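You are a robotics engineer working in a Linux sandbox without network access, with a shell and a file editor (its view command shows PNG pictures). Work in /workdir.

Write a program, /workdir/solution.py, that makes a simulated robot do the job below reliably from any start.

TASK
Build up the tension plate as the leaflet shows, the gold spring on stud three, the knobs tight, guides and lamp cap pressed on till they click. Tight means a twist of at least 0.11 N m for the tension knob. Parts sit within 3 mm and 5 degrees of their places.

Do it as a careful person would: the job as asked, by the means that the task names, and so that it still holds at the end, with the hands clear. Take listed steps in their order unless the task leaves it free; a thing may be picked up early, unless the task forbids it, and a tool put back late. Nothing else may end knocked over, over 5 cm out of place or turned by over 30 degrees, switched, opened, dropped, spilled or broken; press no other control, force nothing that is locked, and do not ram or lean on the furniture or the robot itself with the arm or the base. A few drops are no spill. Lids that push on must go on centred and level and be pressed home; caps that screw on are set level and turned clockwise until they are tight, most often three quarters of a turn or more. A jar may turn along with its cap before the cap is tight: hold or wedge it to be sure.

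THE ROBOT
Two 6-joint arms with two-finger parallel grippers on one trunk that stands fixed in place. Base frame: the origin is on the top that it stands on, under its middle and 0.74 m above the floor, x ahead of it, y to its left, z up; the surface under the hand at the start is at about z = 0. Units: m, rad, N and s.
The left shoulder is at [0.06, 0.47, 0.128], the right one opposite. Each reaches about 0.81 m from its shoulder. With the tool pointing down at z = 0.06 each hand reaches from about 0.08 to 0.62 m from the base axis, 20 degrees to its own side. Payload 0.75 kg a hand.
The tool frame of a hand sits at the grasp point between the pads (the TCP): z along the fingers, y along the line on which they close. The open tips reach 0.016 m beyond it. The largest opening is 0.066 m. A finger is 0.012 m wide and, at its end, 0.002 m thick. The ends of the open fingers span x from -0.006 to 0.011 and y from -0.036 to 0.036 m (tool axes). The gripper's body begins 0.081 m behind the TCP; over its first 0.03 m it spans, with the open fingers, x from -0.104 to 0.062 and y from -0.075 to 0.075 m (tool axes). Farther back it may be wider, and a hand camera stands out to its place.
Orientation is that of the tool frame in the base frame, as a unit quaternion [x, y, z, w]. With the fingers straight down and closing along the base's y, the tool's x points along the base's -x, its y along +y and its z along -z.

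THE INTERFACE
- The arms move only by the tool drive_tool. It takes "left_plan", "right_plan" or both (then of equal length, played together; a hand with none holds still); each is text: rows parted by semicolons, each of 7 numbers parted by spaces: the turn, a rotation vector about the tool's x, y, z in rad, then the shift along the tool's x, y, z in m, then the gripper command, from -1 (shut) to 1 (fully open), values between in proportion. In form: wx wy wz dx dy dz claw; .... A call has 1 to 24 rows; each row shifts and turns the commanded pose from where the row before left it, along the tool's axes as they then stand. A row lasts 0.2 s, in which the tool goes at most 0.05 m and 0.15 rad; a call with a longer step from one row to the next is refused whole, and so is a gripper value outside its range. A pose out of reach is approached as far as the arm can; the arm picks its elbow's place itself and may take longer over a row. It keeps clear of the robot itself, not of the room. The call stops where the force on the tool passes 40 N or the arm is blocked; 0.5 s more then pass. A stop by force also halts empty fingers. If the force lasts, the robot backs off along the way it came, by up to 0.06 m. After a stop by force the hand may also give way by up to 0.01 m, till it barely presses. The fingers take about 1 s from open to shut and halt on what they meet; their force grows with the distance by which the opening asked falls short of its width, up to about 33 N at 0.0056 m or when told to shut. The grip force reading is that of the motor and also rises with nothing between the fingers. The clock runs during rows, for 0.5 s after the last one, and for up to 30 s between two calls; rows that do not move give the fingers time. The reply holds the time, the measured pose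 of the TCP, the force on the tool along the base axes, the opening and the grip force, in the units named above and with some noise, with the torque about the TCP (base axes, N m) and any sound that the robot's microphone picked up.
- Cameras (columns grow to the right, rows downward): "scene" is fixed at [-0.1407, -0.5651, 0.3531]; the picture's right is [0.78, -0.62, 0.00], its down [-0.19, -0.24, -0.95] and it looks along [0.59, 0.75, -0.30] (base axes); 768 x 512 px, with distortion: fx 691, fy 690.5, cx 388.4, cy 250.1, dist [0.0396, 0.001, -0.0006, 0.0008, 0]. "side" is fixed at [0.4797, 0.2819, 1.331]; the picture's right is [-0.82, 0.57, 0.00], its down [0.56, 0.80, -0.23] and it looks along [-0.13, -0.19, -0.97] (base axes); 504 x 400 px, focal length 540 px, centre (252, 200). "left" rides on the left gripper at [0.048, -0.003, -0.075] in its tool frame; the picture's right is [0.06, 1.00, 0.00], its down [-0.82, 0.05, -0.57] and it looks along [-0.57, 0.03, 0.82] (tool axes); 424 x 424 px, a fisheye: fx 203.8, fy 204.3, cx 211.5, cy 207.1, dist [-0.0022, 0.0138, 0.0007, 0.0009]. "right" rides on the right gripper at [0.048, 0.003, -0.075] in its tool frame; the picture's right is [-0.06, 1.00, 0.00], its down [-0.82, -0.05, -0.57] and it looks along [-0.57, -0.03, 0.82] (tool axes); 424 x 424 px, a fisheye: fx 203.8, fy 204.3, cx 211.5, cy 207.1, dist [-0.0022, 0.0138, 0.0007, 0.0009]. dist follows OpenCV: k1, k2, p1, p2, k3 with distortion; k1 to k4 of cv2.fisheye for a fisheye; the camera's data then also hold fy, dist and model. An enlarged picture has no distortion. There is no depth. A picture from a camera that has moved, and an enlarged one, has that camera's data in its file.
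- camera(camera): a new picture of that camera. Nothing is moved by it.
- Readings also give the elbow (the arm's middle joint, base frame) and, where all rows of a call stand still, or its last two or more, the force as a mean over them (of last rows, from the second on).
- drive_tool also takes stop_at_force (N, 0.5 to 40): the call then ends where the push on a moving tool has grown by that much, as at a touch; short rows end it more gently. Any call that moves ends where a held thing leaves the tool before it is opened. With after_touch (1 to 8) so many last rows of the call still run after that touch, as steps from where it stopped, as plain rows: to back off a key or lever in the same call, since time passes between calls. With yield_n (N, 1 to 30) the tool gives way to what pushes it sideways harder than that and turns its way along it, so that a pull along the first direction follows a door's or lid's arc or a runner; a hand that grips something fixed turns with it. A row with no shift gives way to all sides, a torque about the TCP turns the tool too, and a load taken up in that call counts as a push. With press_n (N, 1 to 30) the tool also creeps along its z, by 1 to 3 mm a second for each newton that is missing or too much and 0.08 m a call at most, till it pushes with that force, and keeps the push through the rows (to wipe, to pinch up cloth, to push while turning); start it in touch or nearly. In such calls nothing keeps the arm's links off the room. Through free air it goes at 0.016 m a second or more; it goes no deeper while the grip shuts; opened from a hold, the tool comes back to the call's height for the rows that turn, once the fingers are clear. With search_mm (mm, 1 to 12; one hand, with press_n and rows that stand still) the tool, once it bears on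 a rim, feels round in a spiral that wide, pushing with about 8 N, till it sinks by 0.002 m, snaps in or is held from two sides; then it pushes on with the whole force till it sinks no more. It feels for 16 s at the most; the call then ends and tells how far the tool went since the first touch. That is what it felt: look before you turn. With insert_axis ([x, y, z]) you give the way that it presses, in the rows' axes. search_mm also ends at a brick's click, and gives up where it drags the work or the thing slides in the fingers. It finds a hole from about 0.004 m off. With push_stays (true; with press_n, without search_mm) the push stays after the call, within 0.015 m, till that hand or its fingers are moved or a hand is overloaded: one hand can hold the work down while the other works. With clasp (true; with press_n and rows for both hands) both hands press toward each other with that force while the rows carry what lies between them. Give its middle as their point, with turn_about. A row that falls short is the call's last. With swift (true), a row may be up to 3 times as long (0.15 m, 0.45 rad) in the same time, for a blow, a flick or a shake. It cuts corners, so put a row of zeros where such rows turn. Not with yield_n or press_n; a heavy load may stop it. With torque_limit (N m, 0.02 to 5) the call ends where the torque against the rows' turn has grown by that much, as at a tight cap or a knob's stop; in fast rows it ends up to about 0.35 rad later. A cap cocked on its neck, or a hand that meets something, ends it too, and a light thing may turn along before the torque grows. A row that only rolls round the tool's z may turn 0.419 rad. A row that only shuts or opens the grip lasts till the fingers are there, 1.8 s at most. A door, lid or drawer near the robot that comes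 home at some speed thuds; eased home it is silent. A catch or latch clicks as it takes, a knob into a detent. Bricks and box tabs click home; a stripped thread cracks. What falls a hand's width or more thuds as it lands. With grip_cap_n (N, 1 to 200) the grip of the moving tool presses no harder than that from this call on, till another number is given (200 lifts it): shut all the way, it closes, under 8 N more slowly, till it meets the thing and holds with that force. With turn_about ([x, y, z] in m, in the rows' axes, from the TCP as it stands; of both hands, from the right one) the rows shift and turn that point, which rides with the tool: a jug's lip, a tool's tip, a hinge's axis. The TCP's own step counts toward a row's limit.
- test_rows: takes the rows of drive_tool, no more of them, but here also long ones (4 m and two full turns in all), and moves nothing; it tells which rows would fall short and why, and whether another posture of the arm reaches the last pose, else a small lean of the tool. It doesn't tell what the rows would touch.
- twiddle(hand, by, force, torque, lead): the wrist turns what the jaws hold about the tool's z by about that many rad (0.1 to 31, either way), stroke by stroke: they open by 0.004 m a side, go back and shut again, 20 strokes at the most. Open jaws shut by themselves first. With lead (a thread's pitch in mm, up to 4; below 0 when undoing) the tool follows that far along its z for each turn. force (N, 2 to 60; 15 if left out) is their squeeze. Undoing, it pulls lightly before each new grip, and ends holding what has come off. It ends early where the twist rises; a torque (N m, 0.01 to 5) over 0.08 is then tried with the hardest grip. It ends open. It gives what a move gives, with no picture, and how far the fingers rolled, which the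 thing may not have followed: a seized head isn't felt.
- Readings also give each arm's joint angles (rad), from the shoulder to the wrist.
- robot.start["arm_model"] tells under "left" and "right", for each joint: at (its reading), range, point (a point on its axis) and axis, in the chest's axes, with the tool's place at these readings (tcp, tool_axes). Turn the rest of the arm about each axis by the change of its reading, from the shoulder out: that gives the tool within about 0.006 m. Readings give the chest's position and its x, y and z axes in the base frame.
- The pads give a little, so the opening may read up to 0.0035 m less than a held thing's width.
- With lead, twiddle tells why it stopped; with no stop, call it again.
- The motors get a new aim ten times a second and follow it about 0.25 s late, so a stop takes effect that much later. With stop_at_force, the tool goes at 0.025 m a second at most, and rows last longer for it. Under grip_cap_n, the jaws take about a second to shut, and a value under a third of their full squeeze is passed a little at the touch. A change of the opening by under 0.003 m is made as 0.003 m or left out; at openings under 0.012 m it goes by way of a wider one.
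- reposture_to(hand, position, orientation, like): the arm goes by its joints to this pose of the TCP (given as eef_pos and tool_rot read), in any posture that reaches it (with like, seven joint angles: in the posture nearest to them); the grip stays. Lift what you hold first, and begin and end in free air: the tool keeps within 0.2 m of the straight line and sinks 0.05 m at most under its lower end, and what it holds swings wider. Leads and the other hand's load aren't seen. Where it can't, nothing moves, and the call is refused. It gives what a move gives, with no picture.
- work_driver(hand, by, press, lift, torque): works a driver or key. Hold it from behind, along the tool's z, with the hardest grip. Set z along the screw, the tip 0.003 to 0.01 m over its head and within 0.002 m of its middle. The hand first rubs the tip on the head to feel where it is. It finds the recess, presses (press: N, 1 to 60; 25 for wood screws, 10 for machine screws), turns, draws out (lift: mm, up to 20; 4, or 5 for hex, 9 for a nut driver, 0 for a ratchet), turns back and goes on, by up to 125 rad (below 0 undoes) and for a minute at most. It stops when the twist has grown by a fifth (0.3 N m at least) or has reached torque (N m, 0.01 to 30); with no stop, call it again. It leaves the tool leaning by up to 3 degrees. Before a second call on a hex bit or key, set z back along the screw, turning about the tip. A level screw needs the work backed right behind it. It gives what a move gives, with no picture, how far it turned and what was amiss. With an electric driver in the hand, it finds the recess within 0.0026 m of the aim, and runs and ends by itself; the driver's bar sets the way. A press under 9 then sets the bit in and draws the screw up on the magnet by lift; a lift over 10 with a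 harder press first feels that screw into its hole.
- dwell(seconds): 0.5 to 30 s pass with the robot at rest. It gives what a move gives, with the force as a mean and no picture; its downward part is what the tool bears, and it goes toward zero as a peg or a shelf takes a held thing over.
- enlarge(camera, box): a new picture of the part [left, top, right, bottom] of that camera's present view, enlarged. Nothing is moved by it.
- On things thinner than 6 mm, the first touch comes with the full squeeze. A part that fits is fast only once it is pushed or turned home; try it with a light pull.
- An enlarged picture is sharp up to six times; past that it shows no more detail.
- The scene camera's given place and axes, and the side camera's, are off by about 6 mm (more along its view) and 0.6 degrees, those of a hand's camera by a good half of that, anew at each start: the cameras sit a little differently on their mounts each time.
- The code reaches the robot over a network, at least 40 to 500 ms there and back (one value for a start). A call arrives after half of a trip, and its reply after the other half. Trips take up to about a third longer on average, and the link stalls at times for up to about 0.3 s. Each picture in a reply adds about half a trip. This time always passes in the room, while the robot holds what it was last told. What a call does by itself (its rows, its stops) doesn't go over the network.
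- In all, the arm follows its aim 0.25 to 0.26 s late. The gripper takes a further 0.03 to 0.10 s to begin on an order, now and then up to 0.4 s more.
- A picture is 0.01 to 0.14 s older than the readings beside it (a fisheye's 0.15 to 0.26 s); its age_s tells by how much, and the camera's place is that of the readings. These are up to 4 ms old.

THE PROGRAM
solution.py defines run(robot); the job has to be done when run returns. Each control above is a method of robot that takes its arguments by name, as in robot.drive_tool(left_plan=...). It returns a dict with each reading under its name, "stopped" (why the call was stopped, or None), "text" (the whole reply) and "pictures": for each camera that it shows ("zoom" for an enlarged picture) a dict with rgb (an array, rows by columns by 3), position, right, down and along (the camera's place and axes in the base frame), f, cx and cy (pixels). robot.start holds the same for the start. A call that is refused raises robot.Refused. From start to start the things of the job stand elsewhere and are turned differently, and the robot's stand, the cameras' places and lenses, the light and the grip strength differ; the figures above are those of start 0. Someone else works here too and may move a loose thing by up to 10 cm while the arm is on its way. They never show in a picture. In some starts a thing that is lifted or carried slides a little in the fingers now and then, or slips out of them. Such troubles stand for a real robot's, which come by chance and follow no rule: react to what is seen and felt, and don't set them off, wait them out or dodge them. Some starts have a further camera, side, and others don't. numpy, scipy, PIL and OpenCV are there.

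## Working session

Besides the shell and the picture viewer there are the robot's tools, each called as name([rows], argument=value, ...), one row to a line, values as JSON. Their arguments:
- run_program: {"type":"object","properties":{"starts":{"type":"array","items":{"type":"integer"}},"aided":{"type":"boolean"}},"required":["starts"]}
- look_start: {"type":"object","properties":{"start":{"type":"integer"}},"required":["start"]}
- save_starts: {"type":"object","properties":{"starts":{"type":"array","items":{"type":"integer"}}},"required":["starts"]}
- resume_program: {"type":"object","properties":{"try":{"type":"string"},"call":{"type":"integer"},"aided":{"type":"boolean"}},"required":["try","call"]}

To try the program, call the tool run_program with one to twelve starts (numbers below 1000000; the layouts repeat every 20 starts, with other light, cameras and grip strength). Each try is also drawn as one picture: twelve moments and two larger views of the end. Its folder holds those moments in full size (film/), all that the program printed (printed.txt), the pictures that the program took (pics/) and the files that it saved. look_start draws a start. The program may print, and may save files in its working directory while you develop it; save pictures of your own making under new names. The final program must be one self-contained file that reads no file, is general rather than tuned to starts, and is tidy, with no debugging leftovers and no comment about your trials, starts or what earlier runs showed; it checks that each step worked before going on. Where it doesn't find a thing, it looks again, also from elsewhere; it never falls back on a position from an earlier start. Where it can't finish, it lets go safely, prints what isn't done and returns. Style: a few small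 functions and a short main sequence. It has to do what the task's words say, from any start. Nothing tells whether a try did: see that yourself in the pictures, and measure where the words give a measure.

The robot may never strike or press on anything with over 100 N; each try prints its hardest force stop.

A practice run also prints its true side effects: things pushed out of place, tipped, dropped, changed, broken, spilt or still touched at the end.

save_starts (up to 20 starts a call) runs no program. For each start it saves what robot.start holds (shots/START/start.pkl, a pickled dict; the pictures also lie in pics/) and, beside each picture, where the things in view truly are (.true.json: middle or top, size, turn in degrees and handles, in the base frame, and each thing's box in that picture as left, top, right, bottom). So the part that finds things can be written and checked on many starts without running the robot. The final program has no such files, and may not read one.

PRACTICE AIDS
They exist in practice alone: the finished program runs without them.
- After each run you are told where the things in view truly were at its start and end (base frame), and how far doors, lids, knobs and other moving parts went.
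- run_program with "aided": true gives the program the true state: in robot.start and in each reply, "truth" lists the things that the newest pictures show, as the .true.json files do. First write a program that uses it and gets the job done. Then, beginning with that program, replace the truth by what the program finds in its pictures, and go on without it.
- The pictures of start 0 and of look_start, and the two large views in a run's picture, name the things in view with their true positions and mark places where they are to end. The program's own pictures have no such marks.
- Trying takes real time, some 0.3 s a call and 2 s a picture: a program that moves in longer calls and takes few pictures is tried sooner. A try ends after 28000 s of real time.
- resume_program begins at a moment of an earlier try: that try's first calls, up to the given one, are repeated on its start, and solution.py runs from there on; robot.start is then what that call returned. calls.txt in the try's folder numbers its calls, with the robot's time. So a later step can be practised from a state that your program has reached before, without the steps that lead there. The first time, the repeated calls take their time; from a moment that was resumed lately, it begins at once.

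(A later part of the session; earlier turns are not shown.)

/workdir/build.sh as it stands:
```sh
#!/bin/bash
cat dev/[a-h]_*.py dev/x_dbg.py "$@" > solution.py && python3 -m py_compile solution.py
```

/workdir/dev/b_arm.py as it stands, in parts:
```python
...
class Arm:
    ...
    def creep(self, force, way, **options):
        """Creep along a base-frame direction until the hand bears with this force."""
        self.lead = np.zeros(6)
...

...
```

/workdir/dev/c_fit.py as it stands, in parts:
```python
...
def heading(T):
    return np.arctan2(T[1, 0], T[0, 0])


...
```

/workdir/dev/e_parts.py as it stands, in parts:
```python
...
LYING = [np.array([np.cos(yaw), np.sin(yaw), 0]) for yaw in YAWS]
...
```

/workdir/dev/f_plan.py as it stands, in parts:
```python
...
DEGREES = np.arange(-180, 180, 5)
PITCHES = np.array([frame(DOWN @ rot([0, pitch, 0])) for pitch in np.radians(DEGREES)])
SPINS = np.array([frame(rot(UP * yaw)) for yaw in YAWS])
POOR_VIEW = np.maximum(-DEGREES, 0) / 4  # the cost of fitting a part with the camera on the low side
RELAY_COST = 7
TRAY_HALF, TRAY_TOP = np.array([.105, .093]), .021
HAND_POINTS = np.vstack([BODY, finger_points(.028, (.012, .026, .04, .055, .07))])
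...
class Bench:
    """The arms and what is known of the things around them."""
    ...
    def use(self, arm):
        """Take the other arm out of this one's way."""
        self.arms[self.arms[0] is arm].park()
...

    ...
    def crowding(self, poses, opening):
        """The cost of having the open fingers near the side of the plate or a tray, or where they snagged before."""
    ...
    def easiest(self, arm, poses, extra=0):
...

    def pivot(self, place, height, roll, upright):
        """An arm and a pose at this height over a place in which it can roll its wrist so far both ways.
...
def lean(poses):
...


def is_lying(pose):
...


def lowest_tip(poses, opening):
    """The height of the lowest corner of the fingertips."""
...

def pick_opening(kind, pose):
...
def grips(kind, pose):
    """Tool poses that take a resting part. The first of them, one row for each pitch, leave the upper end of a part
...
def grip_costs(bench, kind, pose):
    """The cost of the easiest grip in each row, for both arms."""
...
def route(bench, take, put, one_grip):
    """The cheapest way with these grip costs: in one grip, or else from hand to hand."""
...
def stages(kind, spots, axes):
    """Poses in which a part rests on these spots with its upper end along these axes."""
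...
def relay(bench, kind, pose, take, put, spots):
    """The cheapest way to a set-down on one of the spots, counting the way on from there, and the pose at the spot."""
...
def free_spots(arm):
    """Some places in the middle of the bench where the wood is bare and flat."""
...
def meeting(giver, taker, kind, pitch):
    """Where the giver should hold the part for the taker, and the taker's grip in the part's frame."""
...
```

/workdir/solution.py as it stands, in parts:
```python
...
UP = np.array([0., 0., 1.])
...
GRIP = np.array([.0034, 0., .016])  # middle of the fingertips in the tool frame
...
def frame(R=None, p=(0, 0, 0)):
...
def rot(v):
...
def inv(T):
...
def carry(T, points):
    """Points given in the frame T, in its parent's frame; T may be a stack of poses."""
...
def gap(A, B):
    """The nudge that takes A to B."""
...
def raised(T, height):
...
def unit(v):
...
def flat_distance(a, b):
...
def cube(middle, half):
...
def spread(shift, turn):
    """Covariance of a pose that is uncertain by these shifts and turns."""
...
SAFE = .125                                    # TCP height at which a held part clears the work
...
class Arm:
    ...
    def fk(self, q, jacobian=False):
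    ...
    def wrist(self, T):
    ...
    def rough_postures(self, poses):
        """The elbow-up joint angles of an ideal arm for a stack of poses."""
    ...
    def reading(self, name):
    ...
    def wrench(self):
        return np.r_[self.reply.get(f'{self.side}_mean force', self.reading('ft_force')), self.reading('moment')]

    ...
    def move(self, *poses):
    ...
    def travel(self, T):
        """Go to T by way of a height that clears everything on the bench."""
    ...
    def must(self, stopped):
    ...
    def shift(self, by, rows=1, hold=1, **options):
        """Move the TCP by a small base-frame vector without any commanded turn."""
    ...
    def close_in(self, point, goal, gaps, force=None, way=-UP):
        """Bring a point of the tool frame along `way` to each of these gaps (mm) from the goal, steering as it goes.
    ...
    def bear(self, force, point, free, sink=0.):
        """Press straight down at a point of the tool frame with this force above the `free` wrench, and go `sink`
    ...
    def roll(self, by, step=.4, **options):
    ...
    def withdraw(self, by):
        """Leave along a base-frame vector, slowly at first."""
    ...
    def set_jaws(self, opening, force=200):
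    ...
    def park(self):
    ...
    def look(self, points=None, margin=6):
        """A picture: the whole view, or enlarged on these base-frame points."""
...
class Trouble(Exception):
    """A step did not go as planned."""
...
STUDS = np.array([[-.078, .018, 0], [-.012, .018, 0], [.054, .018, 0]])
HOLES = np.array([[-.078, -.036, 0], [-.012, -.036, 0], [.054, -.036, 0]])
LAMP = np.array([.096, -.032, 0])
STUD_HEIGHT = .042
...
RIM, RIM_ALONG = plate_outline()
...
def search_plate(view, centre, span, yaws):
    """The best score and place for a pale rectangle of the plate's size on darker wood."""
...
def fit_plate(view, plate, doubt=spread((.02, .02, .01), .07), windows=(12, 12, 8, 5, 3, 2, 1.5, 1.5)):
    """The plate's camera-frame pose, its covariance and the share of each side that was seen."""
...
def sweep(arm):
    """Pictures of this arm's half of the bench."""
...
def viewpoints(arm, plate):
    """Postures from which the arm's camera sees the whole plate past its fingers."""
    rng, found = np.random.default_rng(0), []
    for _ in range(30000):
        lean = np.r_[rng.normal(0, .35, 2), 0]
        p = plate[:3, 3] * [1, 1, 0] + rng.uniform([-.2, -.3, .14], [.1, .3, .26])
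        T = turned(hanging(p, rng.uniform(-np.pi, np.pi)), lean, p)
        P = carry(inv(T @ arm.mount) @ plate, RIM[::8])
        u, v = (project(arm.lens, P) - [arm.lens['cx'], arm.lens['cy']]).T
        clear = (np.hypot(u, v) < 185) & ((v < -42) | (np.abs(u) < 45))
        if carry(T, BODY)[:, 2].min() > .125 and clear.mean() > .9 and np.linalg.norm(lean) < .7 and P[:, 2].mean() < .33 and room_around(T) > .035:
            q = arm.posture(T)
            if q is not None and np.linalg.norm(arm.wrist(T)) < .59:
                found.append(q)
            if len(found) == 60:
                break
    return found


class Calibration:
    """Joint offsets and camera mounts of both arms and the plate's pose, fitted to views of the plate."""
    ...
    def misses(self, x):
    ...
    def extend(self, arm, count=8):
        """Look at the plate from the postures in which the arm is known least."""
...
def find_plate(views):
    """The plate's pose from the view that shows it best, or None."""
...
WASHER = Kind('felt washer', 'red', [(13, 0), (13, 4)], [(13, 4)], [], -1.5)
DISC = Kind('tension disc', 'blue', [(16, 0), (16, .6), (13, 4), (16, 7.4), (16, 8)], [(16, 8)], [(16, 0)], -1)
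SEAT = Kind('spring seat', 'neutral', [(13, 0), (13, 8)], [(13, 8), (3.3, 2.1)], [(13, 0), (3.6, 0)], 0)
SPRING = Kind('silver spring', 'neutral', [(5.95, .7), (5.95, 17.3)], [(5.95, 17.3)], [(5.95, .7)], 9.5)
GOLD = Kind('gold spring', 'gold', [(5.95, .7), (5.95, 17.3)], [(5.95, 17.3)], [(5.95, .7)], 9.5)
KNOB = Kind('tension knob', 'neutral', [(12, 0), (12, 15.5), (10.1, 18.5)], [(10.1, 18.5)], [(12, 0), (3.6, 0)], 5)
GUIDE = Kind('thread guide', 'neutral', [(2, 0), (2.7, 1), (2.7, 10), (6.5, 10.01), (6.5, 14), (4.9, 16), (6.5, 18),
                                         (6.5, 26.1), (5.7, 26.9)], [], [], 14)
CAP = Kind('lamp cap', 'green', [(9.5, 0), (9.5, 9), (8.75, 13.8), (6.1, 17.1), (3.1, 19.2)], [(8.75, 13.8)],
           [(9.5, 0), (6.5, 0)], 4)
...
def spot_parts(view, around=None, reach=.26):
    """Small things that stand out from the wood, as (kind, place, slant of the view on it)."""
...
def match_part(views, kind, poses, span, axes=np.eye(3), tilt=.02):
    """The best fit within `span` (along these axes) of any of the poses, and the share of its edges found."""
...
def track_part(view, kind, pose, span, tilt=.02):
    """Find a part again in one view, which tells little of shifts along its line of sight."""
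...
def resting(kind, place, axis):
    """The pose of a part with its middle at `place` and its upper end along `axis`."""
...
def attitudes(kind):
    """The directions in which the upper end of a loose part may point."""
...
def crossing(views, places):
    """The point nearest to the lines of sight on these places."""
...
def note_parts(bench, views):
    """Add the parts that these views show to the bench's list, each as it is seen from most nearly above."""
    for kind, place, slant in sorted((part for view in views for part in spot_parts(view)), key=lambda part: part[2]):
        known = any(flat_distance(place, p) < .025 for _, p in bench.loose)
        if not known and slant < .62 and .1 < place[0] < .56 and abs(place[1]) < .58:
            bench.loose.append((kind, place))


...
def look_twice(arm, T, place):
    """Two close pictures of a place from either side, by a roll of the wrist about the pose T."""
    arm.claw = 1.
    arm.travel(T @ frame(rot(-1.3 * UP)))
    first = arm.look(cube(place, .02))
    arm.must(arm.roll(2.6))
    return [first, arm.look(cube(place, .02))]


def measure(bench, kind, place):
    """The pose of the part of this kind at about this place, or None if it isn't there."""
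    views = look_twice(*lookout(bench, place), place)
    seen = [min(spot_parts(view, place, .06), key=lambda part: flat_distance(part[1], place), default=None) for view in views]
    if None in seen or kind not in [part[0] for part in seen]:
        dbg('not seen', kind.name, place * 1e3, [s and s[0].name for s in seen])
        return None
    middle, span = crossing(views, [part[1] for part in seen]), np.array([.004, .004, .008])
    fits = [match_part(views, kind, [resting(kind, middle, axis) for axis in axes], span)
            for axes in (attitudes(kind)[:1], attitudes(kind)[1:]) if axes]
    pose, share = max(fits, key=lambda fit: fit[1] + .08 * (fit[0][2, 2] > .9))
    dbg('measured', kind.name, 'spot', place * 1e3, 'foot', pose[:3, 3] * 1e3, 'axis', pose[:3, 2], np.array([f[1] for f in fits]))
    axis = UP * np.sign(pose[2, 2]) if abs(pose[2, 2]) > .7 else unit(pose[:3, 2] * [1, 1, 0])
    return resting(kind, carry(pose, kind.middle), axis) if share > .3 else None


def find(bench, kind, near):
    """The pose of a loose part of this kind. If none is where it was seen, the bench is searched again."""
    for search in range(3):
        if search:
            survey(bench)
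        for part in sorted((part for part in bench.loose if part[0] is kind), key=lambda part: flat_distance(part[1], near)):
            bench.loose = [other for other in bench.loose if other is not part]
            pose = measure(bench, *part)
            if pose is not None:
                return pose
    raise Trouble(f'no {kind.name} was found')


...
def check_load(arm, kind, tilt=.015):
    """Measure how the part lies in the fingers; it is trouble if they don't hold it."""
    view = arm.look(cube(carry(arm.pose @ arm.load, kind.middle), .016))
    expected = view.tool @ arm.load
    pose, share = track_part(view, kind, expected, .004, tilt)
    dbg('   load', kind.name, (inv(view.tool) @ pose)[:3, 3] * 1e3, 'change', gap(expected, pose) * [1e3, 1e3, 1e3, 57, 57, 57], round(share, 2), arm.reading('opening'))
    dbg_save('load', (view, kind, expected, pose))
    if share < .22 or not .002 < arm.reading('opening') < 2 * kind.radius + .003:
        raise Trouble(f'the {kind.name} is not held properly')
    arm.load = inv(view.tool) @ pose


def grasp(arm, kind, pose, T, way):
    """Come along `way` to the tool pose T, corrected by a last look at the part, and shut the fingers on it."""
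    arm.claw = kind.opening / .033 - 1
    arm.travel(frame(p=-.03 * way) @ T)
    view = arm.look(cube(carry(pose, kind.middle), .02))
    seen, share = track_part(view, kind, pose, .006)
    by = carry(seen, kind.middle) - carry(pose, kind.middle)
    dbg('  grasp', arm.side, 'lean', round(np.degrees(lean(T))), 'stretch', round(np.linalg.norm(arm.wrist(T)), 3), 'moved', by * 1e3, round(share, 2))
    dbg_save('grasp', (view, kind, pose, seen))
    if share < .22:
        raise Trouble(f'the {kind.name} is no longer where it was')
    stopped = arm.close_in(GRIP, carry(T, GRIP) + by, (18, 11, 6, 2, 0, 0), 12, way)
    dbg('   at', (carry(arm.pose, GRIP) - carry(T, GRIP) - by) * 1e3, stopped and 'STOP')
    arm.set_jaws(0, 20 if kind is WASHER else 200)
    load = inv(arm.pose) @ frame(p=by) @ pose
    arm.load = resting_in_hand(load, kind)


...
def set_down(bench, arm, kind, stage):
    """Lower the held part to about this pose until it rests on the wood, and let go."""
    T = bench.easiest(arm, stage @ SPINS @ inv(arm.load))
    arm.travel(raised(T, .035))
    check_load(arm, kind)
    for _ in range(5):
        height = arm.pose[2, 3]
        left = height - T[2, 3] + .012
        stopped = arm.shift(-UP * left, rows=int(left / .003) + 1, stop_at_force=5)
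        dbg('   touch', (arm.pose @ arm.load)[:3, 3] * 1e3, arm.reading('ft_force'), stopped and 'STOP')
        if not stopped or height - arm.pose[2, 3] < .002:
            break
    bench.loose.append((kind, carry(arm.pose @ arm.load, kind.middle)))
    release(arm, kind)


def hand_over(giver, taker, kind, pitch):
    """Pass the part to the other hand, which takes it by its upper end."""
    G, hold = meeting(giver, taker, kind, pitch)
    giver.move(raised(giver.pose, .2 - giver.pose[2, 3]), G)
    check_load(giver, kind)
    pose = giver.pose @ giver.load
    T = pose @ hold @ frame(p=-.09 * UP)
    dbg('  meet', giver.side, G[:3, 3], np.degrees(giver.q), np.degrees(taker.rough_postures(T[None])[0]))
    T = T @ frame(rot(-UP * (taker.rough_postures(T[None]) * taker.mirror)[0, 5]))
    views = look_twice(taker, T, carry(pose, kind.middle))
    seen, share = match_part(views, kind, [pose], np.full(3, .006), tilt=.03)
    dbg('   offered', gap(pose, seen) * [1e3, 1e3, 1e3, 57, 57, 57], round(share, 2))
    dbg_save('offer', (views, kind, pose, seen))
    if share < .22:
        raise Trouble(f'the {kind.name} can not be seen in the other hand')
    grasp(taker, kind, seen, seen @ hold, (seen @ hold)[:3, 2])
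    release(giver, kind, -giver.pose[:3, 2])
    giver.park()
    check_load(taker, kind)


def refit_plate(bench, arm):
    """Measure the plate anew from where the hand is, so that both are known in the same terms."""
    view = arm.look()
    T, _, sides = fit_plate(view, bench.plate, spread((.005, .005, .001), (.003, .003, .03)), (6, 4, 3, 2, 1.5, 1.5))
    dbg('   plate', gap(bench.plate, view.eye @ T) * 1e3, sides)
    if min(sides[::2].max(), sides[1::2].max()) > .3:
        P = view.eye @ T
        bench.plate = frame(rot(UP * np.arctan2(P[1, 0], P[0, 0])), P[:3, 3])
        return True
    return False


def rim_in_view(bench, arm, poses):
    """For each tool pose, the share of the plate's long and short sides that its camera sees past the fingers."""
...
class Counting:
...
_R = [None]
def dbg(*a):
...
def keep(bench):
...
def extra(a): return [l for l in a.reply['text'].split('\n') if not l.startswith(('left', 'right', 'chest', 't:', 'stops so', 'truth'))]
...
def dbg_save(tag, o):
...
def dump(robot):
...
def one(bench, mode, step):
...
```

View /workdir/tmp/o.png

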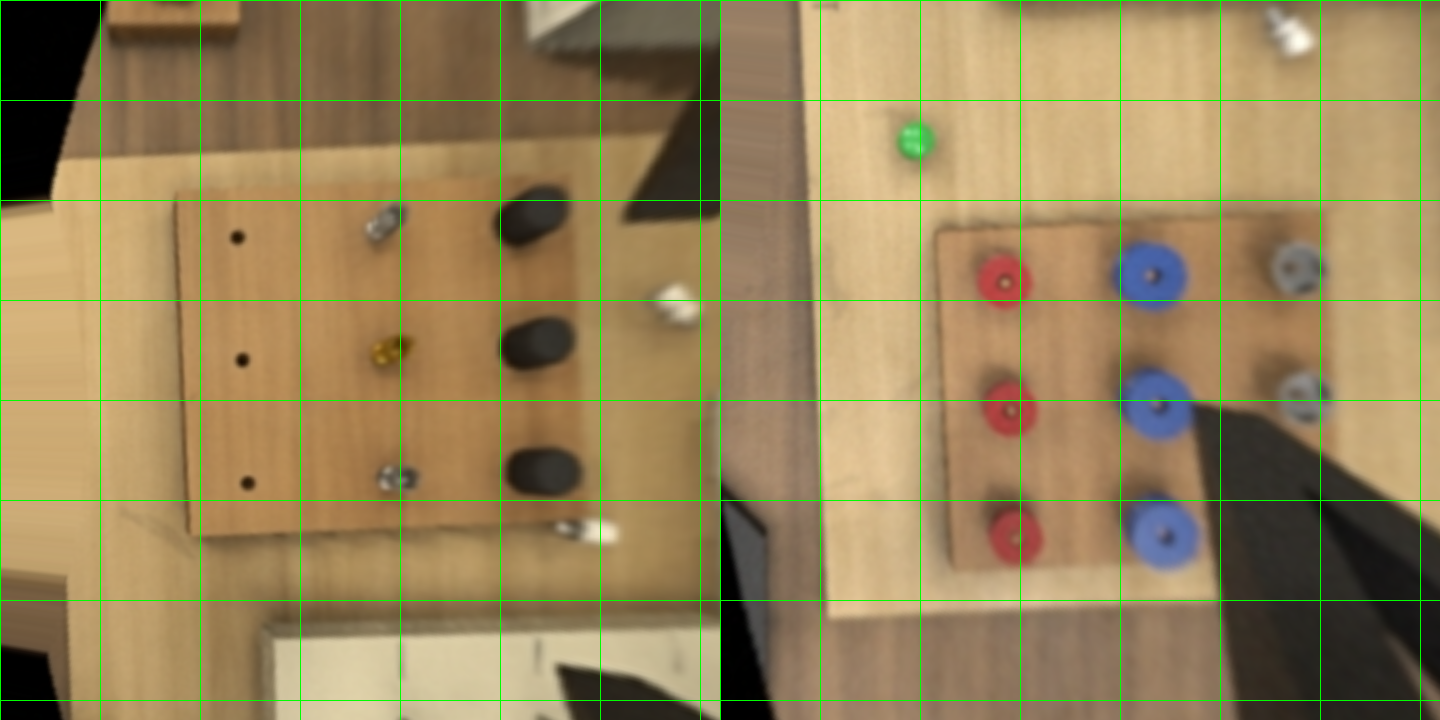

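```bash
cd /workdir && sed -i 's/TRAY_HALF, TRAY_TOP = np.array(\[.105, .093\]), .021/TRAY_HALF, TRAY_TOP = np.array([.1, .086]), .021/' dev/f_plan.py && cat > dev/g_hand.py <<'E'
# ---------------------------------------------------------------- finding things

def note_parts(bench, views):
    """Add the parts that these views show to the bench's list, each as it is seen from most nearly above."""
    for kind, place, slant in sorted((part for view in views for part in spot_parts(view)), key=lambda part: part[2]):
        known = any(flat_distance(place, p) < .025 for _, p in bench.loose)
        if not known and slant < .75 and .1 < place[0] < .56 and abs(place[1]) < .58:
            bench.loose.append((kind, place))


def note_trays(bench):
    """Where the two trays lie, told from the rows of parts that stand on them."""
    for kinds in (((DISC,), (SEAT,)), ((SPRING, GOLD), (KNOB,))):
        rows = [[place for kind, place in bench.loose if kind in row] for row in kinds]
        if all(rows):
            middle, outer = (np.median(row, axis=0) for row in rows)
            bench.trays.append(frame(rot(UP * np.arctan2(*(outer - middle)[1::-1])), [*middle[:2], TRAY_TOP]))


def survey(bench):
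    bench.loose = []
    note_parts(bench, [view for arm in bench.arms for view in sweep(bench.use(arm))])


def look_twice(arm, T, place, after=lambda: None):
    """Two close pictures of a place from either side, by a roll of the wrist about the pose T."""
    arm.claw = 1.
    arm.travel(T @ frame(rot(-1.3 * UP)))
    views = [arm.look(cube(place, .02))]
    after()
    arm.must(arm.roll(2.6))
    views.append(arm.look(cube(place, .02)))
    after()
    return views


def measure(bench, kind, place):
    """The pose of the part of this kind at about this place, or None if it isn't there."""
    views = look_twice(*bench.pivot(place, .095, 1.3, 10), place)
    seen = [min(spot_parts(view, place, .06), key=lambda part: flat_distance(part[1], place), default=None) for view in views]
    if None in seen or kind not in [part[0] for part in seen]:
        dbg('not seen', kind.name, place * 1e3, [s and s[0].name for s in seen])
        dbg_save('unseen', (views, kind, place))
        return None
    middle, span = crossing(views, [part[1] for part in seen]), np.array([.004, .004, .008])
    fits = [match_part(views, kind, [resting(kind, middle, axis) for axis in axes], span)
            for axes in (attitudes(kind)[:1], attitudes(kind)[1:]) if axes]
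    pose, share = max(fits, key=lambda fit: fit[1] + .08 * (fit[0][2, 2] > .9))
    dbg('measured', kind.name, 'spot', place * 1e3, 'foot', pose[:3, 3] * 1e3, 'axis', pose[:3, 2], np.array([f[1] for f in fits]))
    dbg_save('measure', (views, kind, fits[0][0], pose))
    axis = unit(pose[:3, 2] * [1, 1, 0]) if is_lying(pose) else UP * np.sign(pose[2, 2])
    return resting(kind, carry(pose, kind.middle), axis) if share > .3 else None


def find(bench, kind, near):
    """The pose of a loose part of this kind. If none is where it was seen, the bench is searched again."""
    for search in range(3):
        if search:
            survey(bench)
        for part in sorted((part for part in bench.loose if part[0] is kind), key=lambda part: flat_distance(part[1], near)):
            bench.loose = [other for other in bench.loose if other is not part]
            pose = measure(bench, *part)
            if pose is not None:
                return pose
    raise Trouble(f'no {kind.name} was found')


def move_plate(bench, P):
    """Take over the place and heading of the pose P; the plate's tilt is known better from before."""
    bench.plate = frame(rot(UP * (heading(P) - heading(bench.plate))) @ bench.plate[:3, :3], P[:3, 3])


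def refit_plate(bench, arm):
    """Measure the plate anew from where the hand is, so that both are known in the same terms."""
    expected = rim_in_view(arm, bench.plate, [arm.pose])[0]
    if expected > .35:
        view = arm.look()
        T, _, sides = fit_plate(view, bench.plate, spread((.005, .005, .001), (.003, .003, .03)), (6, 4, 3, 2, 1.5, 1.5))
        seen = min(sides[::2].max(), sides[1::2].max())
        dbg('   plate', gap(bench.plate, view.eye @ T) * 1e3, sides, round(expected, 2))
        if seen > .3:
            move_plate(bench, view.eye @ T)
        elif expected > .7:
            raise Trouble('the plate is no longer where it was')


def follow_plate(bench, arm):
    """Look at the whole plate from afar, in case it was moved. Tells how far it was."""
    before = bench.plate
    for attempt in range(6):
        options = viewpoints(arm, bench.plate)
        arm.travel(arm.fk(options[attempt * len(options) // 6]))
        view = arm.look()
        _, guess = search_plate(view, bench.plate[:3, 3], .14, heading(before) + np.arange(-1.5, 1.51, .04))
        for start in (bench.plate, guess):
            T, _, sides = fit_plate(view, start, spread((.02, .02, .002), (.01, .01, .07)))
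            dbg('   whole plate', gap(before, view.eye @ T) * 1e3, sides)
            if sides.min() > .3 and sides.mean() > .6:
                move_plate(bench, view.eye @ T)
                return flat_distance(carry(before, RIM), carry(bench.plate, RIM)).max()
        move_plate(bench, guess)
    bench.plate = before
    raise Trouble('the plate can not be found again')


# ---------------------------------------------------------------- handling parts

def check_load(arm, kind, tilt=.015):
    """Measure how the part lies in the fingers; it is trouble if they don't hold it."""
    view = arm.look(cube(carry(arm.pose @ arm.load, kind.middle), .016))
    expected = view.tool @ arm.load
    pose, share = track_part(view, kind, expected, .004, tilt)
    dbg('   load', kind.name, (inv(view.tool) @ pose)[:3, 3] * 1e3, 'change', gap(expected, pose) * [1e3, 1e3, 1e3, 57, 57, 57], round(share, 2), arm.reading('opening'))
    dbg_save('load', (view, kind, expected, pose))
    if share < .22 or not .002 < arm.reading('opening') < 2 * kind.radius + .003:
        raise Trouble(f'the {kind.name} is not held properly')
    arm.load = inv(view.tool) @ pose


def approach(arm, kind, pose, T, way, opening):
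    """Come along `way` to the tool pose T, corrected by a last look at the part.
    Gives the part's pose, or None if the fingers meet something on the way."""
    arm.claw = opening / .033 - 1
    arm.travel(frame(p=-.03 * way) @ T)
    view = arm.look(cube(carry(pose, kind.middle), .02))
    seen, share = track_part(view, kind, pose, .006)
    by = carry(seen, kind.middle) - carry(pose, kind.middle)
    dbg('  grasp', arm.side, 'lean', round(np.degrees(lean(T))), 'stretch', round(np.linalg.norm(arm.wrist(T)), 3), 'moved', by * 1e3, round(share, 2))
    dbg_save('grasp', (view, kind, pose, seen))
    if share < .22:
        raise Trouble(f'the {kind.name} is no longer where it was')
    goal = carry(T, GRIP) + by
    for _ in range(2):
        met = arm.close_in(GRIP, goal, (18, 11, 6, 2, 0, 0), 12, way)
        dbg('   at', (carry(arm.pose, GRIP) - goal) * 1e3, met and 'STOP')
        if not met or (goal - carry(arm.pose, GRIP)) @ way < .0028:
            return frame(p=by) @ pose
    return None


def shut_on(arm, kind, pose):
    """Shut the fingers on a part, which the pads centre and square up."""
    if not .002 < arm.set_jaws(0, 20 if kind is WASHER else 200) < 2 * kind.radius + .003:
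        raise Trouble(f'the fingers missed the {kind.name}')
    load = inv(arm.pose) @ pose
    axis = unit(load[:3, 2] * [1, kind.height < kind.radius, 1])
    across = unit(np.cross([0, 1, 0], axis))
    R = np.c_[across, np.cross(axis, across), axis]
    arm.load = frame(R, carry(load, kind.middle) * [1, 0, 1] - R @ kind.middle)


def pick(bench, arm, kind, pose, row):
    """Take up a resting part with one of the grips in this row."""
    options, opening = grips(kind, pose)[row], pick_opening(kind, pose)
    T = bench.easiest(bench.use(arm), options, bench.crowding(options, opening))
    seen = approach(arm, kind, pose, T, -UP, opening)
    if seen is None:
        bench.snags.append(T)
        bench.loose.append((kind, carry(pose, kind.middle)))
        raise Trouble(f'something stands in the way of the fingers beside the {kind.name}')
    shut_on(arm, kind, seen)
    arm.withdraw(UP * .05)
    check_load(arm, kind)


def release(arm, kind, way=UP):
    arm.load = None
    arm.set_jaws(kind.opening)
    arm.withdraw(way * .05)


def set_down(bench, arm, kind, stage):
    """Lower the held part to about this pose until it rests on the wood, and let go."""
    T = bench.easiest(arm, stage @ SPINS @ inv(arm.load))
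    arm.travel(raised(T, .03))
    for _ in range(5):
        height = arm.pose[2, 3]
        left = height - T[2, 3] + .012
        stopped = arm.shift(-UP * left, rows=int(left / .003) + 1, stop_at_force=5)
        dbg('   touch', (arm.pose @ arm.load)[:3, 3] * 1e3, arm.reading('ft_force'), stopped and 'STOP')
        if not stopped or height - arm.pose[2, 3] < .002:
            break
    bench.loose.append((kind, carry(arm.pose @ arm.load, kind.middle)))
    release(arm, kind)


def put_away(bench, arm, kind):
    """Set the held part down on the nearest thing to hand that is bare wood."""
    options = stages(kind, free_spots(bench.use(arm)), [UP, -UP] + LYING[::4])
    if not options:
        raise Trouble(f'there is no room to put the {kind.name} down')
    set_down(bench, arm, kind, min(options, key=lambda stage: bench.cost(arm, stage @ SPINS @ inv(arm.load)).min()))


def hand_over(giver, taker, kind, pitch):
    """Pass the part to the other hand, which takes it by its upper end."""
    G, hold = meeting(giver, taker, kind, pitch)
    giver.move(raised(giver.pose, .2 - giver.pose[2, 3]), G)
    check_load(giver, kind)
    pose = giver.pose @ giver.load
    T = pose @ hold @ frame(p=-.09 * UP)
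    T = T @ frame(rot(-UP * (taker.rough_postures(T[None]) * taker.mirror)[0, 5]))
    views = look_twice(taker, T, carry(pose, kind.middle))
    seen, share = match_part(views, kind, [pose], np.full(3, .006), tilt=.03)
    dbg('   offered', gap(pose, seen) * [1e3, 1e3, 1e3, 57, 57, 57], round(share, 2))
    dbg_save('offer', (views, kind, pose, seen))
    if share > .22:
        seen = approach(taker, kind, seen, seen @ hold, (seen @ hold)[:3, 2], kind.opening)
    if share <= .22 or seen is None:
        raise Trouble(f'the {kind.name} could not be passed to the other hand')
    shut_on(taker, kind, seen)
    release(giver, kind, -giver.pose[:3, 2])
    giver.park()
    check_load(taker, kind)


E
cat > dev/h_job.py <<'E'
# ---------------------------------------------------------------- the job

# A step puts a part on a site of the plate. Heights above the plate: foot is where the part's lower end comes to rest
# when it is set on, gate where that end meets the stud or hole, floor the lowest that the fingertips may go.
Step = namedtuple('Step', 'name kind site foot gate floor')
STEPS = [Step(f'{kind.name} on stud {n + 1}', kind, STUDS[n], foot, STUD_HEIGHT, floor)
         for kinds, foot, floor in (([WASHER] * 3, 0, .0008), ([DISC] * 3, .004, .0008), ([SEAT] * 3, .012, .0128),
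                                    ([SPRING, SPRING, GOLD], .014, .0215), ([KNOB] * 3, .038, 0))
         for n, kind in enumerate(kinds)]
STEPS += [Step(f'{GUIDE.name} in hole {n + 1}', GUIDE, HOLES[n], -.01, 0, .001) for n in range(3)]
STEPS += [Step(CAP.name, CAP, LAMP, 0, .01, .001)]
THREAD, STROKE = .006, 5.4  # how far a knob goes down its stud, and how far the wrist turns it at a time


def above(bench, step, height):
    """The pose at this height over the step's site."""
    return bench.plate @ frame(p=step.site + UP * height)


def fetch(bench, step):
    """Get a part for this step into the hand that will fit it, by way of the bench or the other hand if need be."""
    kind, goal = step.kind, above(bench, step, step.foot)
    near = goal[:3, 3]
    for relays in range(3):
        pose = find(bench, kind, near)
        take, put = grip_costs(bench, kind, pose), grip_costs(bench, kind, goal) + POOR_VIEW
        way, stage = route(bench, take, put, pose[2, 2] > .7), None
        dbg(' route', round(way.cost, 1), way.picker.side, DEGREES[way.grip], way.fitter.side, DEGREES[way.pitch], 'least', round(take.min() + put.min(), 1))
        if way.cost > take.min() + put.min() + RELAY_COST + 3 + 10 * relays:
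            spots = free_spots(bench.use(bench.arms[take.min(1).argmin()]))
            way, stage = min([(way, None)] + relay(bench, kind, pose, take, put, spots), key=lambda option: option[0].cost)
            dbg(' relay', len(spots), round(way.cost, 1), way.picker.side, way.grip // 72, DEGREES[way.grip % 72], stage is not None and stage[:3, 2:].T.ravel())
        if way.cost == np.inf:
            break
        pick(bench, way.picker, kind, pose, way.grip)
        if stage is None:
            if way.fitter is not way.picker:
                hand_over(way.picker, way.fitter, kind, way.pitch)
            return way.fitter
        set_down(bench, way.picker, kind, stage)
        near = stage[:3, 3]
    raise Trouble(f'the {kind.name} is out of reach')


def feel_foot(arm, gate):
    """Touch down beside the opening. The height of the touch tells how far the part is along the camera's line of
    sight, which a picture does not."""
    foot = arm.load[:3, 3]
    arm.close_in(foot, gate + .0045 * arm.pose[:3, 1], (11, 7, 4, 2), 8)
    arm.creep(4, -UP)
    held = arm.pose @ arm.load
    error, sight = held[2, 3] - gate[2], held[:3, 3] - (arm.pose @ arm.mount)[:3, 3]
    dbg('   felt', (held[:3, 3] - gate) * 1e3, extra(arm))
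    if abs(error) < .003:
        arm.load = inv(arm.pose) @ frame(p=-sight * error / sight[2]) @ held
    arm.withdraw(UP * .016)


def lower(bench, arm, step):
    """Lower the held part onto its stud or into its hole, feeling for the way in if need be. Tells whether it is in."""
    gate, down = above(bench, step, step.gate)[:3, 3], -bench.plate[:3, 2]
    shallow = step.kind in (KNOB, GUIDE)
    if shallow:
        feel_foot(arm, gate)
    foot = arm.load[:3, 3]
    fingers = lowest_tip(arm.pose, step.kind.opening) - carry(arm.pose, foot)[2]
    depth = step.gate - max(step.foot + .0008, step.floor - fingers)
    gaps = [-mm for mm in (2, 5, 9, 16, 24, 31, 36) if mm < depth * 1000 - 2] + [-depth * 1000] * 2
    arm.close_in(foot, gate, (11, 8, 6, 4, 2, 1), way=down)
    dbg('   gate', (carry(arm.pose, foot) - gate) * 1e3, 'tilt', (arm.pose @ arm.load)[:2, 2] * 57)
    for search in range(2):
        if search:
            arm.creep(6, down, search_mm=3)
            dbg('   search', (carry(arm.pose, foot) - gate) * 1e3, extra(arm))
        if not (shallow and search):
            arm.close_in(foot, gate, gaps, 8, down)
        dbg('   down', (carry(arm.pose, foot) - gate) * 1e3, 'of', round(depth * 1e3, 1), arm.reading('ft_force'), arm.reply['stopped'] and 'STOP')
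        if (carry(arm.pose, foot) - gate) @ down > (.002 if shallow else .005):
            return True
    return False


def insert(bench, arm, step):
    """Bring the held part to its site, set it on and let go."""
    def options(height):
        return above(bench, step, height) @ SPINS @ inv(arm.load)

    over = options(step.gate + .016)
    cost = bench.cost(arm, options(step.foot)) + bench.cost(arm, over)
    spin = (cost + 8 * np.maximum(.8 - rim_in_view(arm, bench.plate, over), 0)).argmin()
    if cost[spin] == np.inf:
        raise Trouble(f'the {step.kind.name} can not be brought to its place')
    dbg('  insert', arm.side, 'cost', round(cost[spin], 1), 'stretch', round(np.linalg.norm(arm.wrist(over[spin])), 3), 'lean', round(np.degrees(lean(over[spin]))))
    bench.use(arm).travel(options(.06)[spin])
    refit_plate(bench, arm)
    for attempt in range(3):
        if step.gate < .03 or attempt:
            arm.move(options(step.gate + .018)[spin])
            refit_plate(bench, arm)
        check_load(arm, step.kind, .05 if attempt else .015)
        free = arm.wrench
        if lower(bench, arm, step):
            if arm.wrench[2] - free[2] > 4:
                arm.bear(0, arm.load[:3, 3], free)
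            return release(arm, step.kind)
        arm.withdraw(UP * .02)
    raise Trouble(f'the {step.kind.name} would not go on')


def inspect(bench, step):
    """How far above the step's foot height its part sits, or None if it isn't there."""
    kind = step.kind
    place = above(bench, step, step.foot + kind.height / 2)[:3, 3]
    arm, T = bench.pivot(place, .095, 1.3, 10)
    views = look_twice(arm, T, place, lambda: refit_plate(bench, arm))
    pose = above(bench, step, step.foot)
    seen, share = match_part(views, kind, [pose], np.array([.002, .002, .008]))
    dbg('  inspect', kind.name, arm.side, gap(pose, seen) * [1e3, 1e3, 1e3, 57, 57, 57], round(share, 2))
    dbg_save('inspect', (views, kind, pose, seen))
    return gap(pose, seen)[2] if share > .25 else None


def pull_tight(arm):
    """Turn the knob on with the full grip, a little at a time; tells whether the twist grew to well over 0.11 N m."""
    arm.set_jaws(0)
    twists = [0.]
    while len(twists) < 16 and min(twists[-2:]) < .21:
        arm.must(arm.roll(.05))
        twists.append(arm.wrench[5])
    dbg('   twist', np.array(twists))
    return min(twists[-2:]) >= .21


def tighten(bench, step):
    """Screw the knob down stroke by stroke until it is tight."""
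    axis = UP * GRIP[2]
    arm, T = bench.pivot(above(bench, step, step.foot + KNOB.hold)[:3, 3], GRIP[2], STROKE / 2, 100)
    dbg('  tighten', arm.side, 'lean', round(np.degrees(lean(T)), 1), 'stretch', round(np.linalg.norm(arm.wrist(T)), 3))
    arm.claw = KNOB.opening / .033 - 1
    arm.travel(raised(T, .035))
    refit_plate(bench, arm)
    wound = arm.read[5]
    for stroke in range(14):
        arm.must(arm.roll((wound - arm.read[5]) * arm.mirror[5] - STROKE / 2))
        goal = above(bench, step, step.foot + KNOB.hold - min(stroke * .00086, THREAD))[:3, 3]
        miss = carry(arm.pose, axis) - goal
        if stroke == 0 or np.hypot(*miss[:2]) > .002 or abs(miss[2]) > .003:
            if stroke:
                arm.withdraw(UP * .014)
            if arm.close_in(axis, goal, (20, 12, 8, 5, 2, 0, 0), 12) and carry(arm.pose, axis)[2] > goal[2] + .005:
                raise Trouble('the fingers do not get round the knob')
        if not .018 < arm.set_jaws(0, 12) < .028:
            raise Trouble('the knob is not on its stud')
        stopped = arm.roll(STROKE - .8 * (stroke > 5), .3, .0008, torque_limit=.12)
        dbg('   stroke', stroke, 'miss', miss * 1e3, (carry(arm.pose, axis) - goal) * 1e3, 'q6', round(arm.read[5], 2), arm.wrench, arm.reading('opening'), stopped and stopped[:60])
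        tight = stroke > 5 and (stopped or stroke > 8) and pull_tight(arm)
        arm.set_jaws(KNOB.opening)
        if tight:
            return arm.withdraw(UP * .05)
    raise Trouble('the knob does not get tight')


def press_home(bench, step):
    """Press on the part's top with the shut fingers, harder and harder until it clicks. Tells whether it did."""
    def top():
        return above(bench, step, step.foot + step.kind.height)[:3, 3]

    poses = frame(p=top()) @ SPINS @ PITCHES[:, None] @ frame(p=-GRIP)
    arm = bench.use(min(bench.arms, key=lambda arm: (bench.cost(arm, poses) + 20 * lean(poses)).min()))
    arm.claw = -1.
    arm.travel(raised(bench.easiest(arm, poses, 20 * lean(poses)), .035))
    refit_plate(bench, arm)
    arm.close_in(GRIP, top(), (22, 16, 12), 10)
    free, clicks = arm.wrench, arm.clicks
    arm.close_in(GRIP, top(), (9, 7, 5, 3, 1, -1), 5)
    dbg('   top', arm.side, 'lean', round(np.degrees(lean(arm.pose))), (carry(arm.pose, GRIP) - top()) * 1e3, arm.wrench - free)
    for force in (8, 13, 18, 23, 28, 32, 35):
        if arm.clicks > clicks or carry(arm.pose, GRIP)[2] < top()[2] - .004:
            break
        arm.bear(force, GRIP, free)
        dbg('   press', force, (carry(arm.pose, GRIP) - top()) * 1e3, arm.wrench - free, extra(arm))
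    arm.bear(0, GRIP, free)
    arm.withdraw(UP * .05)
    return arm.clicks > clicks


def fasten(bench, step, rise):
    """Make a part fast that has been set on and sits this far above its foot height, and see that it is."""
    if step.kind is KNOB:
        tighten(bench, step)
        rise = inspect(bench, step)
        done = rise is not None and rise + THREAD < .002
    elif step.kind in (GUIDE, CAP):
        clicked = press_home(bench, step)
        rise = inspect(bench, step)
        done = rise is not None and rise < (.0025 if clicked else .0007)
    else:
        done = rise < .0028
    if not done:
        raise Trouble(f'the {step.kind.name} does not sit home')


def clear_hands(bench, kind):
    """Take both hands off the work; one that still holds a part keeps it."""
    for arm in bench.arms:
        if arm.reading('opening') < .002:
            arm.load = None
    for arm in sorted(bench.arms, key=lambda arm: arm.load is not None):
        if arm.load is None:
            arm.set_jaws(max(kind.opening, arm.reading('opening')))
        if arm.pose[2, 3] < SAFE or arm.load is None:
            arm.withdraw(.05 * (UP if arm.pose[2, 3] < SAFE else -arm.pose[:3, 2]))
        if arm.load is None:
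            arm.park()


def recover(bench, step):
    """Get back to a known state after trouble. Gives an arm that can go on with the part it holds, if there is one."""
    clear_hands(bench, step.kind)
    holder = next((arm for arm in bench.arms if arm.load is not None), None)
    moved = follow_plate(bench, bench.use(holder or bench.arms[0]))
    if holder and moved < .005:
        put_away(bench, holder, step.kind)
    return holder if moved >= .005 else None


def carry_out(robot, bench, step):
    """Do one step, starting over from whatever state it is in when something goes wrong. Tells whether it is done."""
    set_on = False
    for attempt in range(7):
        try:
            arm = recover(bench, step) if attempt else None
            rise = inspect(bench, step) if set_on and not arm else None
            if rise is None:
                arm, set_on = arm or fetch(bench, step), True
                insert(bench, arm, step)
                rise = inspect(bench, step)
            if rise is None:
                raise Trouble(f'the {step.kind.name} is not in its place')
            fasten(bench, step, rise)
            return True
        except (Trouble, robot.Refused) as trouble:
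            print(f'{step.name}: {trouble}')
            dbg('TROUBLE', step.name, trouble)
    return False


def prepare(bench):
    """Find the plate and the parts, and calibrate both arms on the plate."""
    views = []
    for arm in bench.arms:
        arm.park()
    for arm in bench.arms[::-1]:
        views += sweep(bench.use(arm))
        if arm.mount is arm.given_mount:
            raise Trouble('the fingertips could not be seen')
    calibration = Calibration(bench.arms, find_plate(bench, views))
    for arm in bench.arms:
        calibration.extend(bench.use(arm))
    bench.plate = calibration.plate
    note_parts(bench, views)
    note_trays(bench)
    dbg_save('sweep', views)
    dbg('plate', bench.plate[:3, 3] * 1e3, 'heading', round(np.degrees(heading(bench.plate)), 1), 'tilt', bench.plate[:2, 2] * 57, 'misfit', np.square(calibration.misses(calibration.x)).sum(1).round())
    dbg('parts', len(bench.loose), [(k.name, p[:2] * 1e3) for k, p in bench.loose if k in (GUIDE, CAP)], {k.name: sum(k is j for j, _ in bench.loose) for k, _ in bench.loose})


E
cat > dev/exp11.py <<'E'
def run(robot):
    robot = _R[0] = Counting(robot); t0 = time.time()
    bench = Bench(robot)
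    try:
        prepare(bench); keep(bench); dbg('real', time.time() - t0)
        for step in ORDER:
            dbg('STEP', step.name)
            ok = carry_out(robot, bench, step); keep(bench); dump(robot)
            dbg('DONE' if ok else 'FAILED', step.name, 'real', round(time.time() - t0), 'cpu', round(time.process_time()))
            if not ok: print('FAILED', step.name); break
        clear_hands(bench, CAP)
    finally:
        dump(robot)
E
echo 'ORDER = [STEPS[k] for k in (0, 3, 6, 9, 12, 15, 18)]' > tmp/order.py; ./build.sh dev/exp11.py tmp/order.py && python3 -m pyflakes solution.py 2>/dev/null | head
```

```text
(no output)
```

```bash
cd /workdir && python3 - <<'E'
def sub(f, a, b):
    s = open(f).read(); assert s.count(a) == 1, (f, a); open(f, 'w').write(s.replace(a, b))
f='dev/h_job.py'
s=open(f).read()
i,j=s.index('def pull_tight'),s.index('def press_home')
s=s[:i]+'''def pull_tight(arm):
    """Turn the knob on with the full grip, a little at a time; tells whether the twist grew to well over 0.11 N m."""
    arm.must(arm.roll(.1))
    friction, twists = max(arm.wrench[5], .03), [0.]
    arm.set_jaws(0)
    while min(twists[-2:]) < .17 and len(twists) < (24 if max(twists) > .07 else 7):
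        arm.must(arm.roll(.05))
        twists.append(arm.wrench[5] - friction)
    dbg('   twist', round(friction, 2), np.array(twists))
    return min(twists[-2:]) >= .17


def centre_on_knob(arm, goal):
    """Bring the open fingers round the knob, with the wrist's axis on its stud."""
    axis = UP * GRIP[2]
    miss = carry(arm.pose, axis) - goal
    if np.hypot(*miss[:2]) > .002 or abs(miss[2]) > .003:
        if miss[2] < .01:
            arm.withdraw(UP * .014)
        arm.close_in(axis, goal, (20, 12, 8, 5, 2, 0, 0), 12)
        dbg('    centred', miss * 1e3, (carry(arm.pose, axis) - goal) * 1e3)
        if carry(arm.pose, axis)[2] > goal[2] + .005:
            raise Trouble('the fingers do not get round the knob')


def tighten(bench, step, rise):
    """Screw the knob down stroke by stroke with a light grip, and pull it tight once it gets stiff."""
    arm, T = bench.pivot(above(bench, step, step.foot + KNOB.hold)[:3, 3], GRIP[2], STROKE / 2, 100)
    dbg('  tighten', arm.side, 'lean', round(np.degrees(lean(T)), 1), 'stretch', round(np.linalg.norm(arm.wrist(T)), 3))
    arm.claw = KNOB.opening / .033 - 1
    arm.travel(raised(T, .035))
    refit_plate(bench, arm)
    middle, stiff = arm.read[5], False
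    for stroke in range(20):
        arm.must(arm.roll((middle - arm.read[5]) * arm.mirror[5] - STROKE / 2))
        centre_on_knob(arm, above(bench, step, step.foot + KNOB.hold + max(rise, -THREAD))[:3, 3])
        if stiff and pull_tight(arm):
            return release(arm, KNOB)
        if not .018 < arm.set_jaws(0, 12) < .028:
            raise Trouble('the knob is not on its stud')
        wound, span = arm.read[5], (middle - arm.read[5]) * arm.mirror[5] + STROKE / 2
        stiff = arm.roll(span, .3, span * PITCH / 2 / np.pi, torque_limit=.12) or rise < -THREAD - .001
        rise -= abs(arm.read[5] - wound) * PITCH / 2 / np.pi
        dbg('   stroke', stroke, 'rise', round(rise * 1e3, 1), 'q6', round(arm.read[5], 2), arm.wrench, arm.reading('opening'), str(stiff)[:70])
        arm.set_jaws(KNOB.opening)
    raise Trouble('the knob does not get tight')


'''+s[j:]
open(f,'w').write(s)
sub(f,"THREAD, STROKE = .006, 5.4  # how far a knob goes down its stud, and how far the wrist turns it at a time",
"THREAD, PITCH = .006, .001  # how far a knob goes down its stud, in all and by one turn\nSTROKE = 5.4                # how far the wrist turns a knob at a time")
sub(f,"        tighten(bench, step)\n","        tighten(bench, step, rise)\n")
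f='dev/g_hand.py'
sub(f,'''    before = bench.plate
    for attempt in range(6):
        options = viewpoints(arm, bench.plate)
''','''    before, options = bench.plate, [arm.q]
    for attempt in range(6):
        options = viewpoints(arm, bench.plate) or options
''')
f='dev/exp11.py'
sub(f,"            ok = carry_out","            if ABSENT:\n                try: dbg('ABSENT', inspect(bench, step))\n                except Trouble as e: dbg('TROUBLE', e)\n            ok = carry_out")
E
printf 'ABSENT = True\nORDER = [STEPS[k] for k in (0, 3, 6, 9, 12, 15, 18)]\n' > tmp/order.py; ./build.sh dev/exp11.py tmp/order.py && cat > tmp/q4.py <<'E'
exec(open('tmp/lib.py').read())
import time
B=load('runs/028_start7/state102.pkl'); B.trays=[]; B.snags=[]; note_trays(B); B.use=lambda a:a
print([ (t[:3,3],np.degrees(heading(t))) for t in B.trays])
for st in STEPS[12:15]:
    t=time.time(); a,T=B.pivot(above(B,st,st.foot+KNOB.hold)[:3,3],GRIP[2],2.7,100); print(st.name,a.side,np.degrees(lean(T)),np.linalg.norm(a.wrist(T)),a.rough_postures(T[None])[0],time.time()-t)
for st in STEPS[0:3]+STEPS[15:]:
    a,T=B.pivot(above(B,st,st.foot)[:3,3],.095,1.3,10); print(st.name,a.side,np.degrees(lean(T)),[round(rim_in_view(a,B.plate,[T@frame(rot(UP*r))])[0],2) for r in (-1.3,1.3)])
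for foot,ax in (([430.86,151.47,12.99],[.6,.8,0]),([435.88,-35.43,11.06],[.99,.13,0])):
    ax=unit(np.array(ax)); pose=resting(GUIDE,np.array(foot)/1e3+ax*GUIDE.height/2,ax); B.loose=[l for l in B.loose if l[0] is not GUIDE]
    t=time.time(); take=grip_costs(B,GUIDE,pose); print(take.reshape(2,3,72).min(2),time.time()-t)
    put=grip_costs(B,GUIDE,above(B,STEPS[15],-.01))+POOR_VIEW; print(put.min(1), route(B,take,put,False).cost)
    t=time.time(); o=relay(B,GUIDE,pose,take,put,[np.array([.24,.01,.006]),np.array([.22,-.1,.006])]); print([(round(w.cost,1),w.picker.side,w.grip) for w,_ in o],time.time()-t)
E
python3 tmp/q4.py
```

```text
[(array([0.36, 0.34, 0.02]), np.float64(-3.5274680503741678)), (array([ 0.34, -0.12,  0.02]), np.float64(-2.810441076669939))]
tension knob on stud 1 left 9.167324722093179 0.5779472468922275 [ 0.8   0.8   0.8  -0.04  1.39  0.02] 0.5469586849212646
tension knob on stud 2 left 0.0 0.5662127954994293 [ 0.87  0.73  0.92 -0.    1.49  0.08] 0.5034902095794678
tension knob on stud 3 left 0.0 0.526300624038986 [ 0.96  0.55  1.23 -0.    1.36 -0.08] 0.5150716304779053
felt washer on stud 1 left 17.188733853924703 [np.float64(0.74), np.float64(0.47)]
felt washer on stud 2 left 9.167324722093179 [np.float64(0.78), np.float64(0.84)]
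felt washer on stud 3 left 0.0 [np.float64(1.0), np.float64(0.51)]
thread guide in hole 1 left 9.167324722093179 [np.float64(0.62), np.float64(0.47)]
thread guide in hole 2 left 0.0 [np.float64(0.57), np.float64(0.22)]
thread guide in hole 3 left 0.0 [np.float64(0.85), np.float64(0.74)]
lamp cap left 0.0 [np.float64(0.74), np.float64(0.59)]
[[3.82 0.21 0.  ]
 [ inf  inf  inf]] 0.06968855857849121
[2.05  inf] inf
[(np.float64(9.1), 'left', np.int64(162)), (np.float64(9.1), 'left', np.int64(162)), (np.float64(9.1), 'left', np.int64(162)), (np.float64(9.1), 'left', np.int64(162)), (np.float64(9.1), 'left', np.int64(162)), (np.float64(9.1), 'left', np.int64(198)), (np.float64(17.4), 'left', np.int64(162)), (np.float64(23.6), 'left', np.int64(89)), (np.float64(15.5), 'left', np.int64(89)), (np.float64(15.0), 'left', np.int64(126)), (np.float64(15.8), 'left', np.int64(91)), (np.float64(22.5), 'left', np.int64(195))] 0.8073980808258057
[[   inf  47.95  13.13]
 [170.73  30.6    6.13]] 0.06661200523376465
[2.05  inf] 172.7774456613332
[(np.float64(16.4), 'right', np.int64(198)), (np.float64(16.1), 'right', np.int64(199)), (np.float64(16.1), 'right', np.int64(199)), (np.float64(16.1), 'right', np.int64(199)), (np.float64(18.0), 'right', np.int64(160)), (np.float64(16.1), 'right', np.int64(199)), (np.float64(19.0), 'right', np.int64(199)), (np.float64(23.4), 'right', np.int64(199)), (np.float64(21.7), 'right', np.int64(200)), (np.float64(16.2), 'right', np.int64(199)), (np.float64(20.8), 'right', np.int64(199)), (np.float64(24.3), 'right', np.int64(199))] 0.8140566349029541
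```

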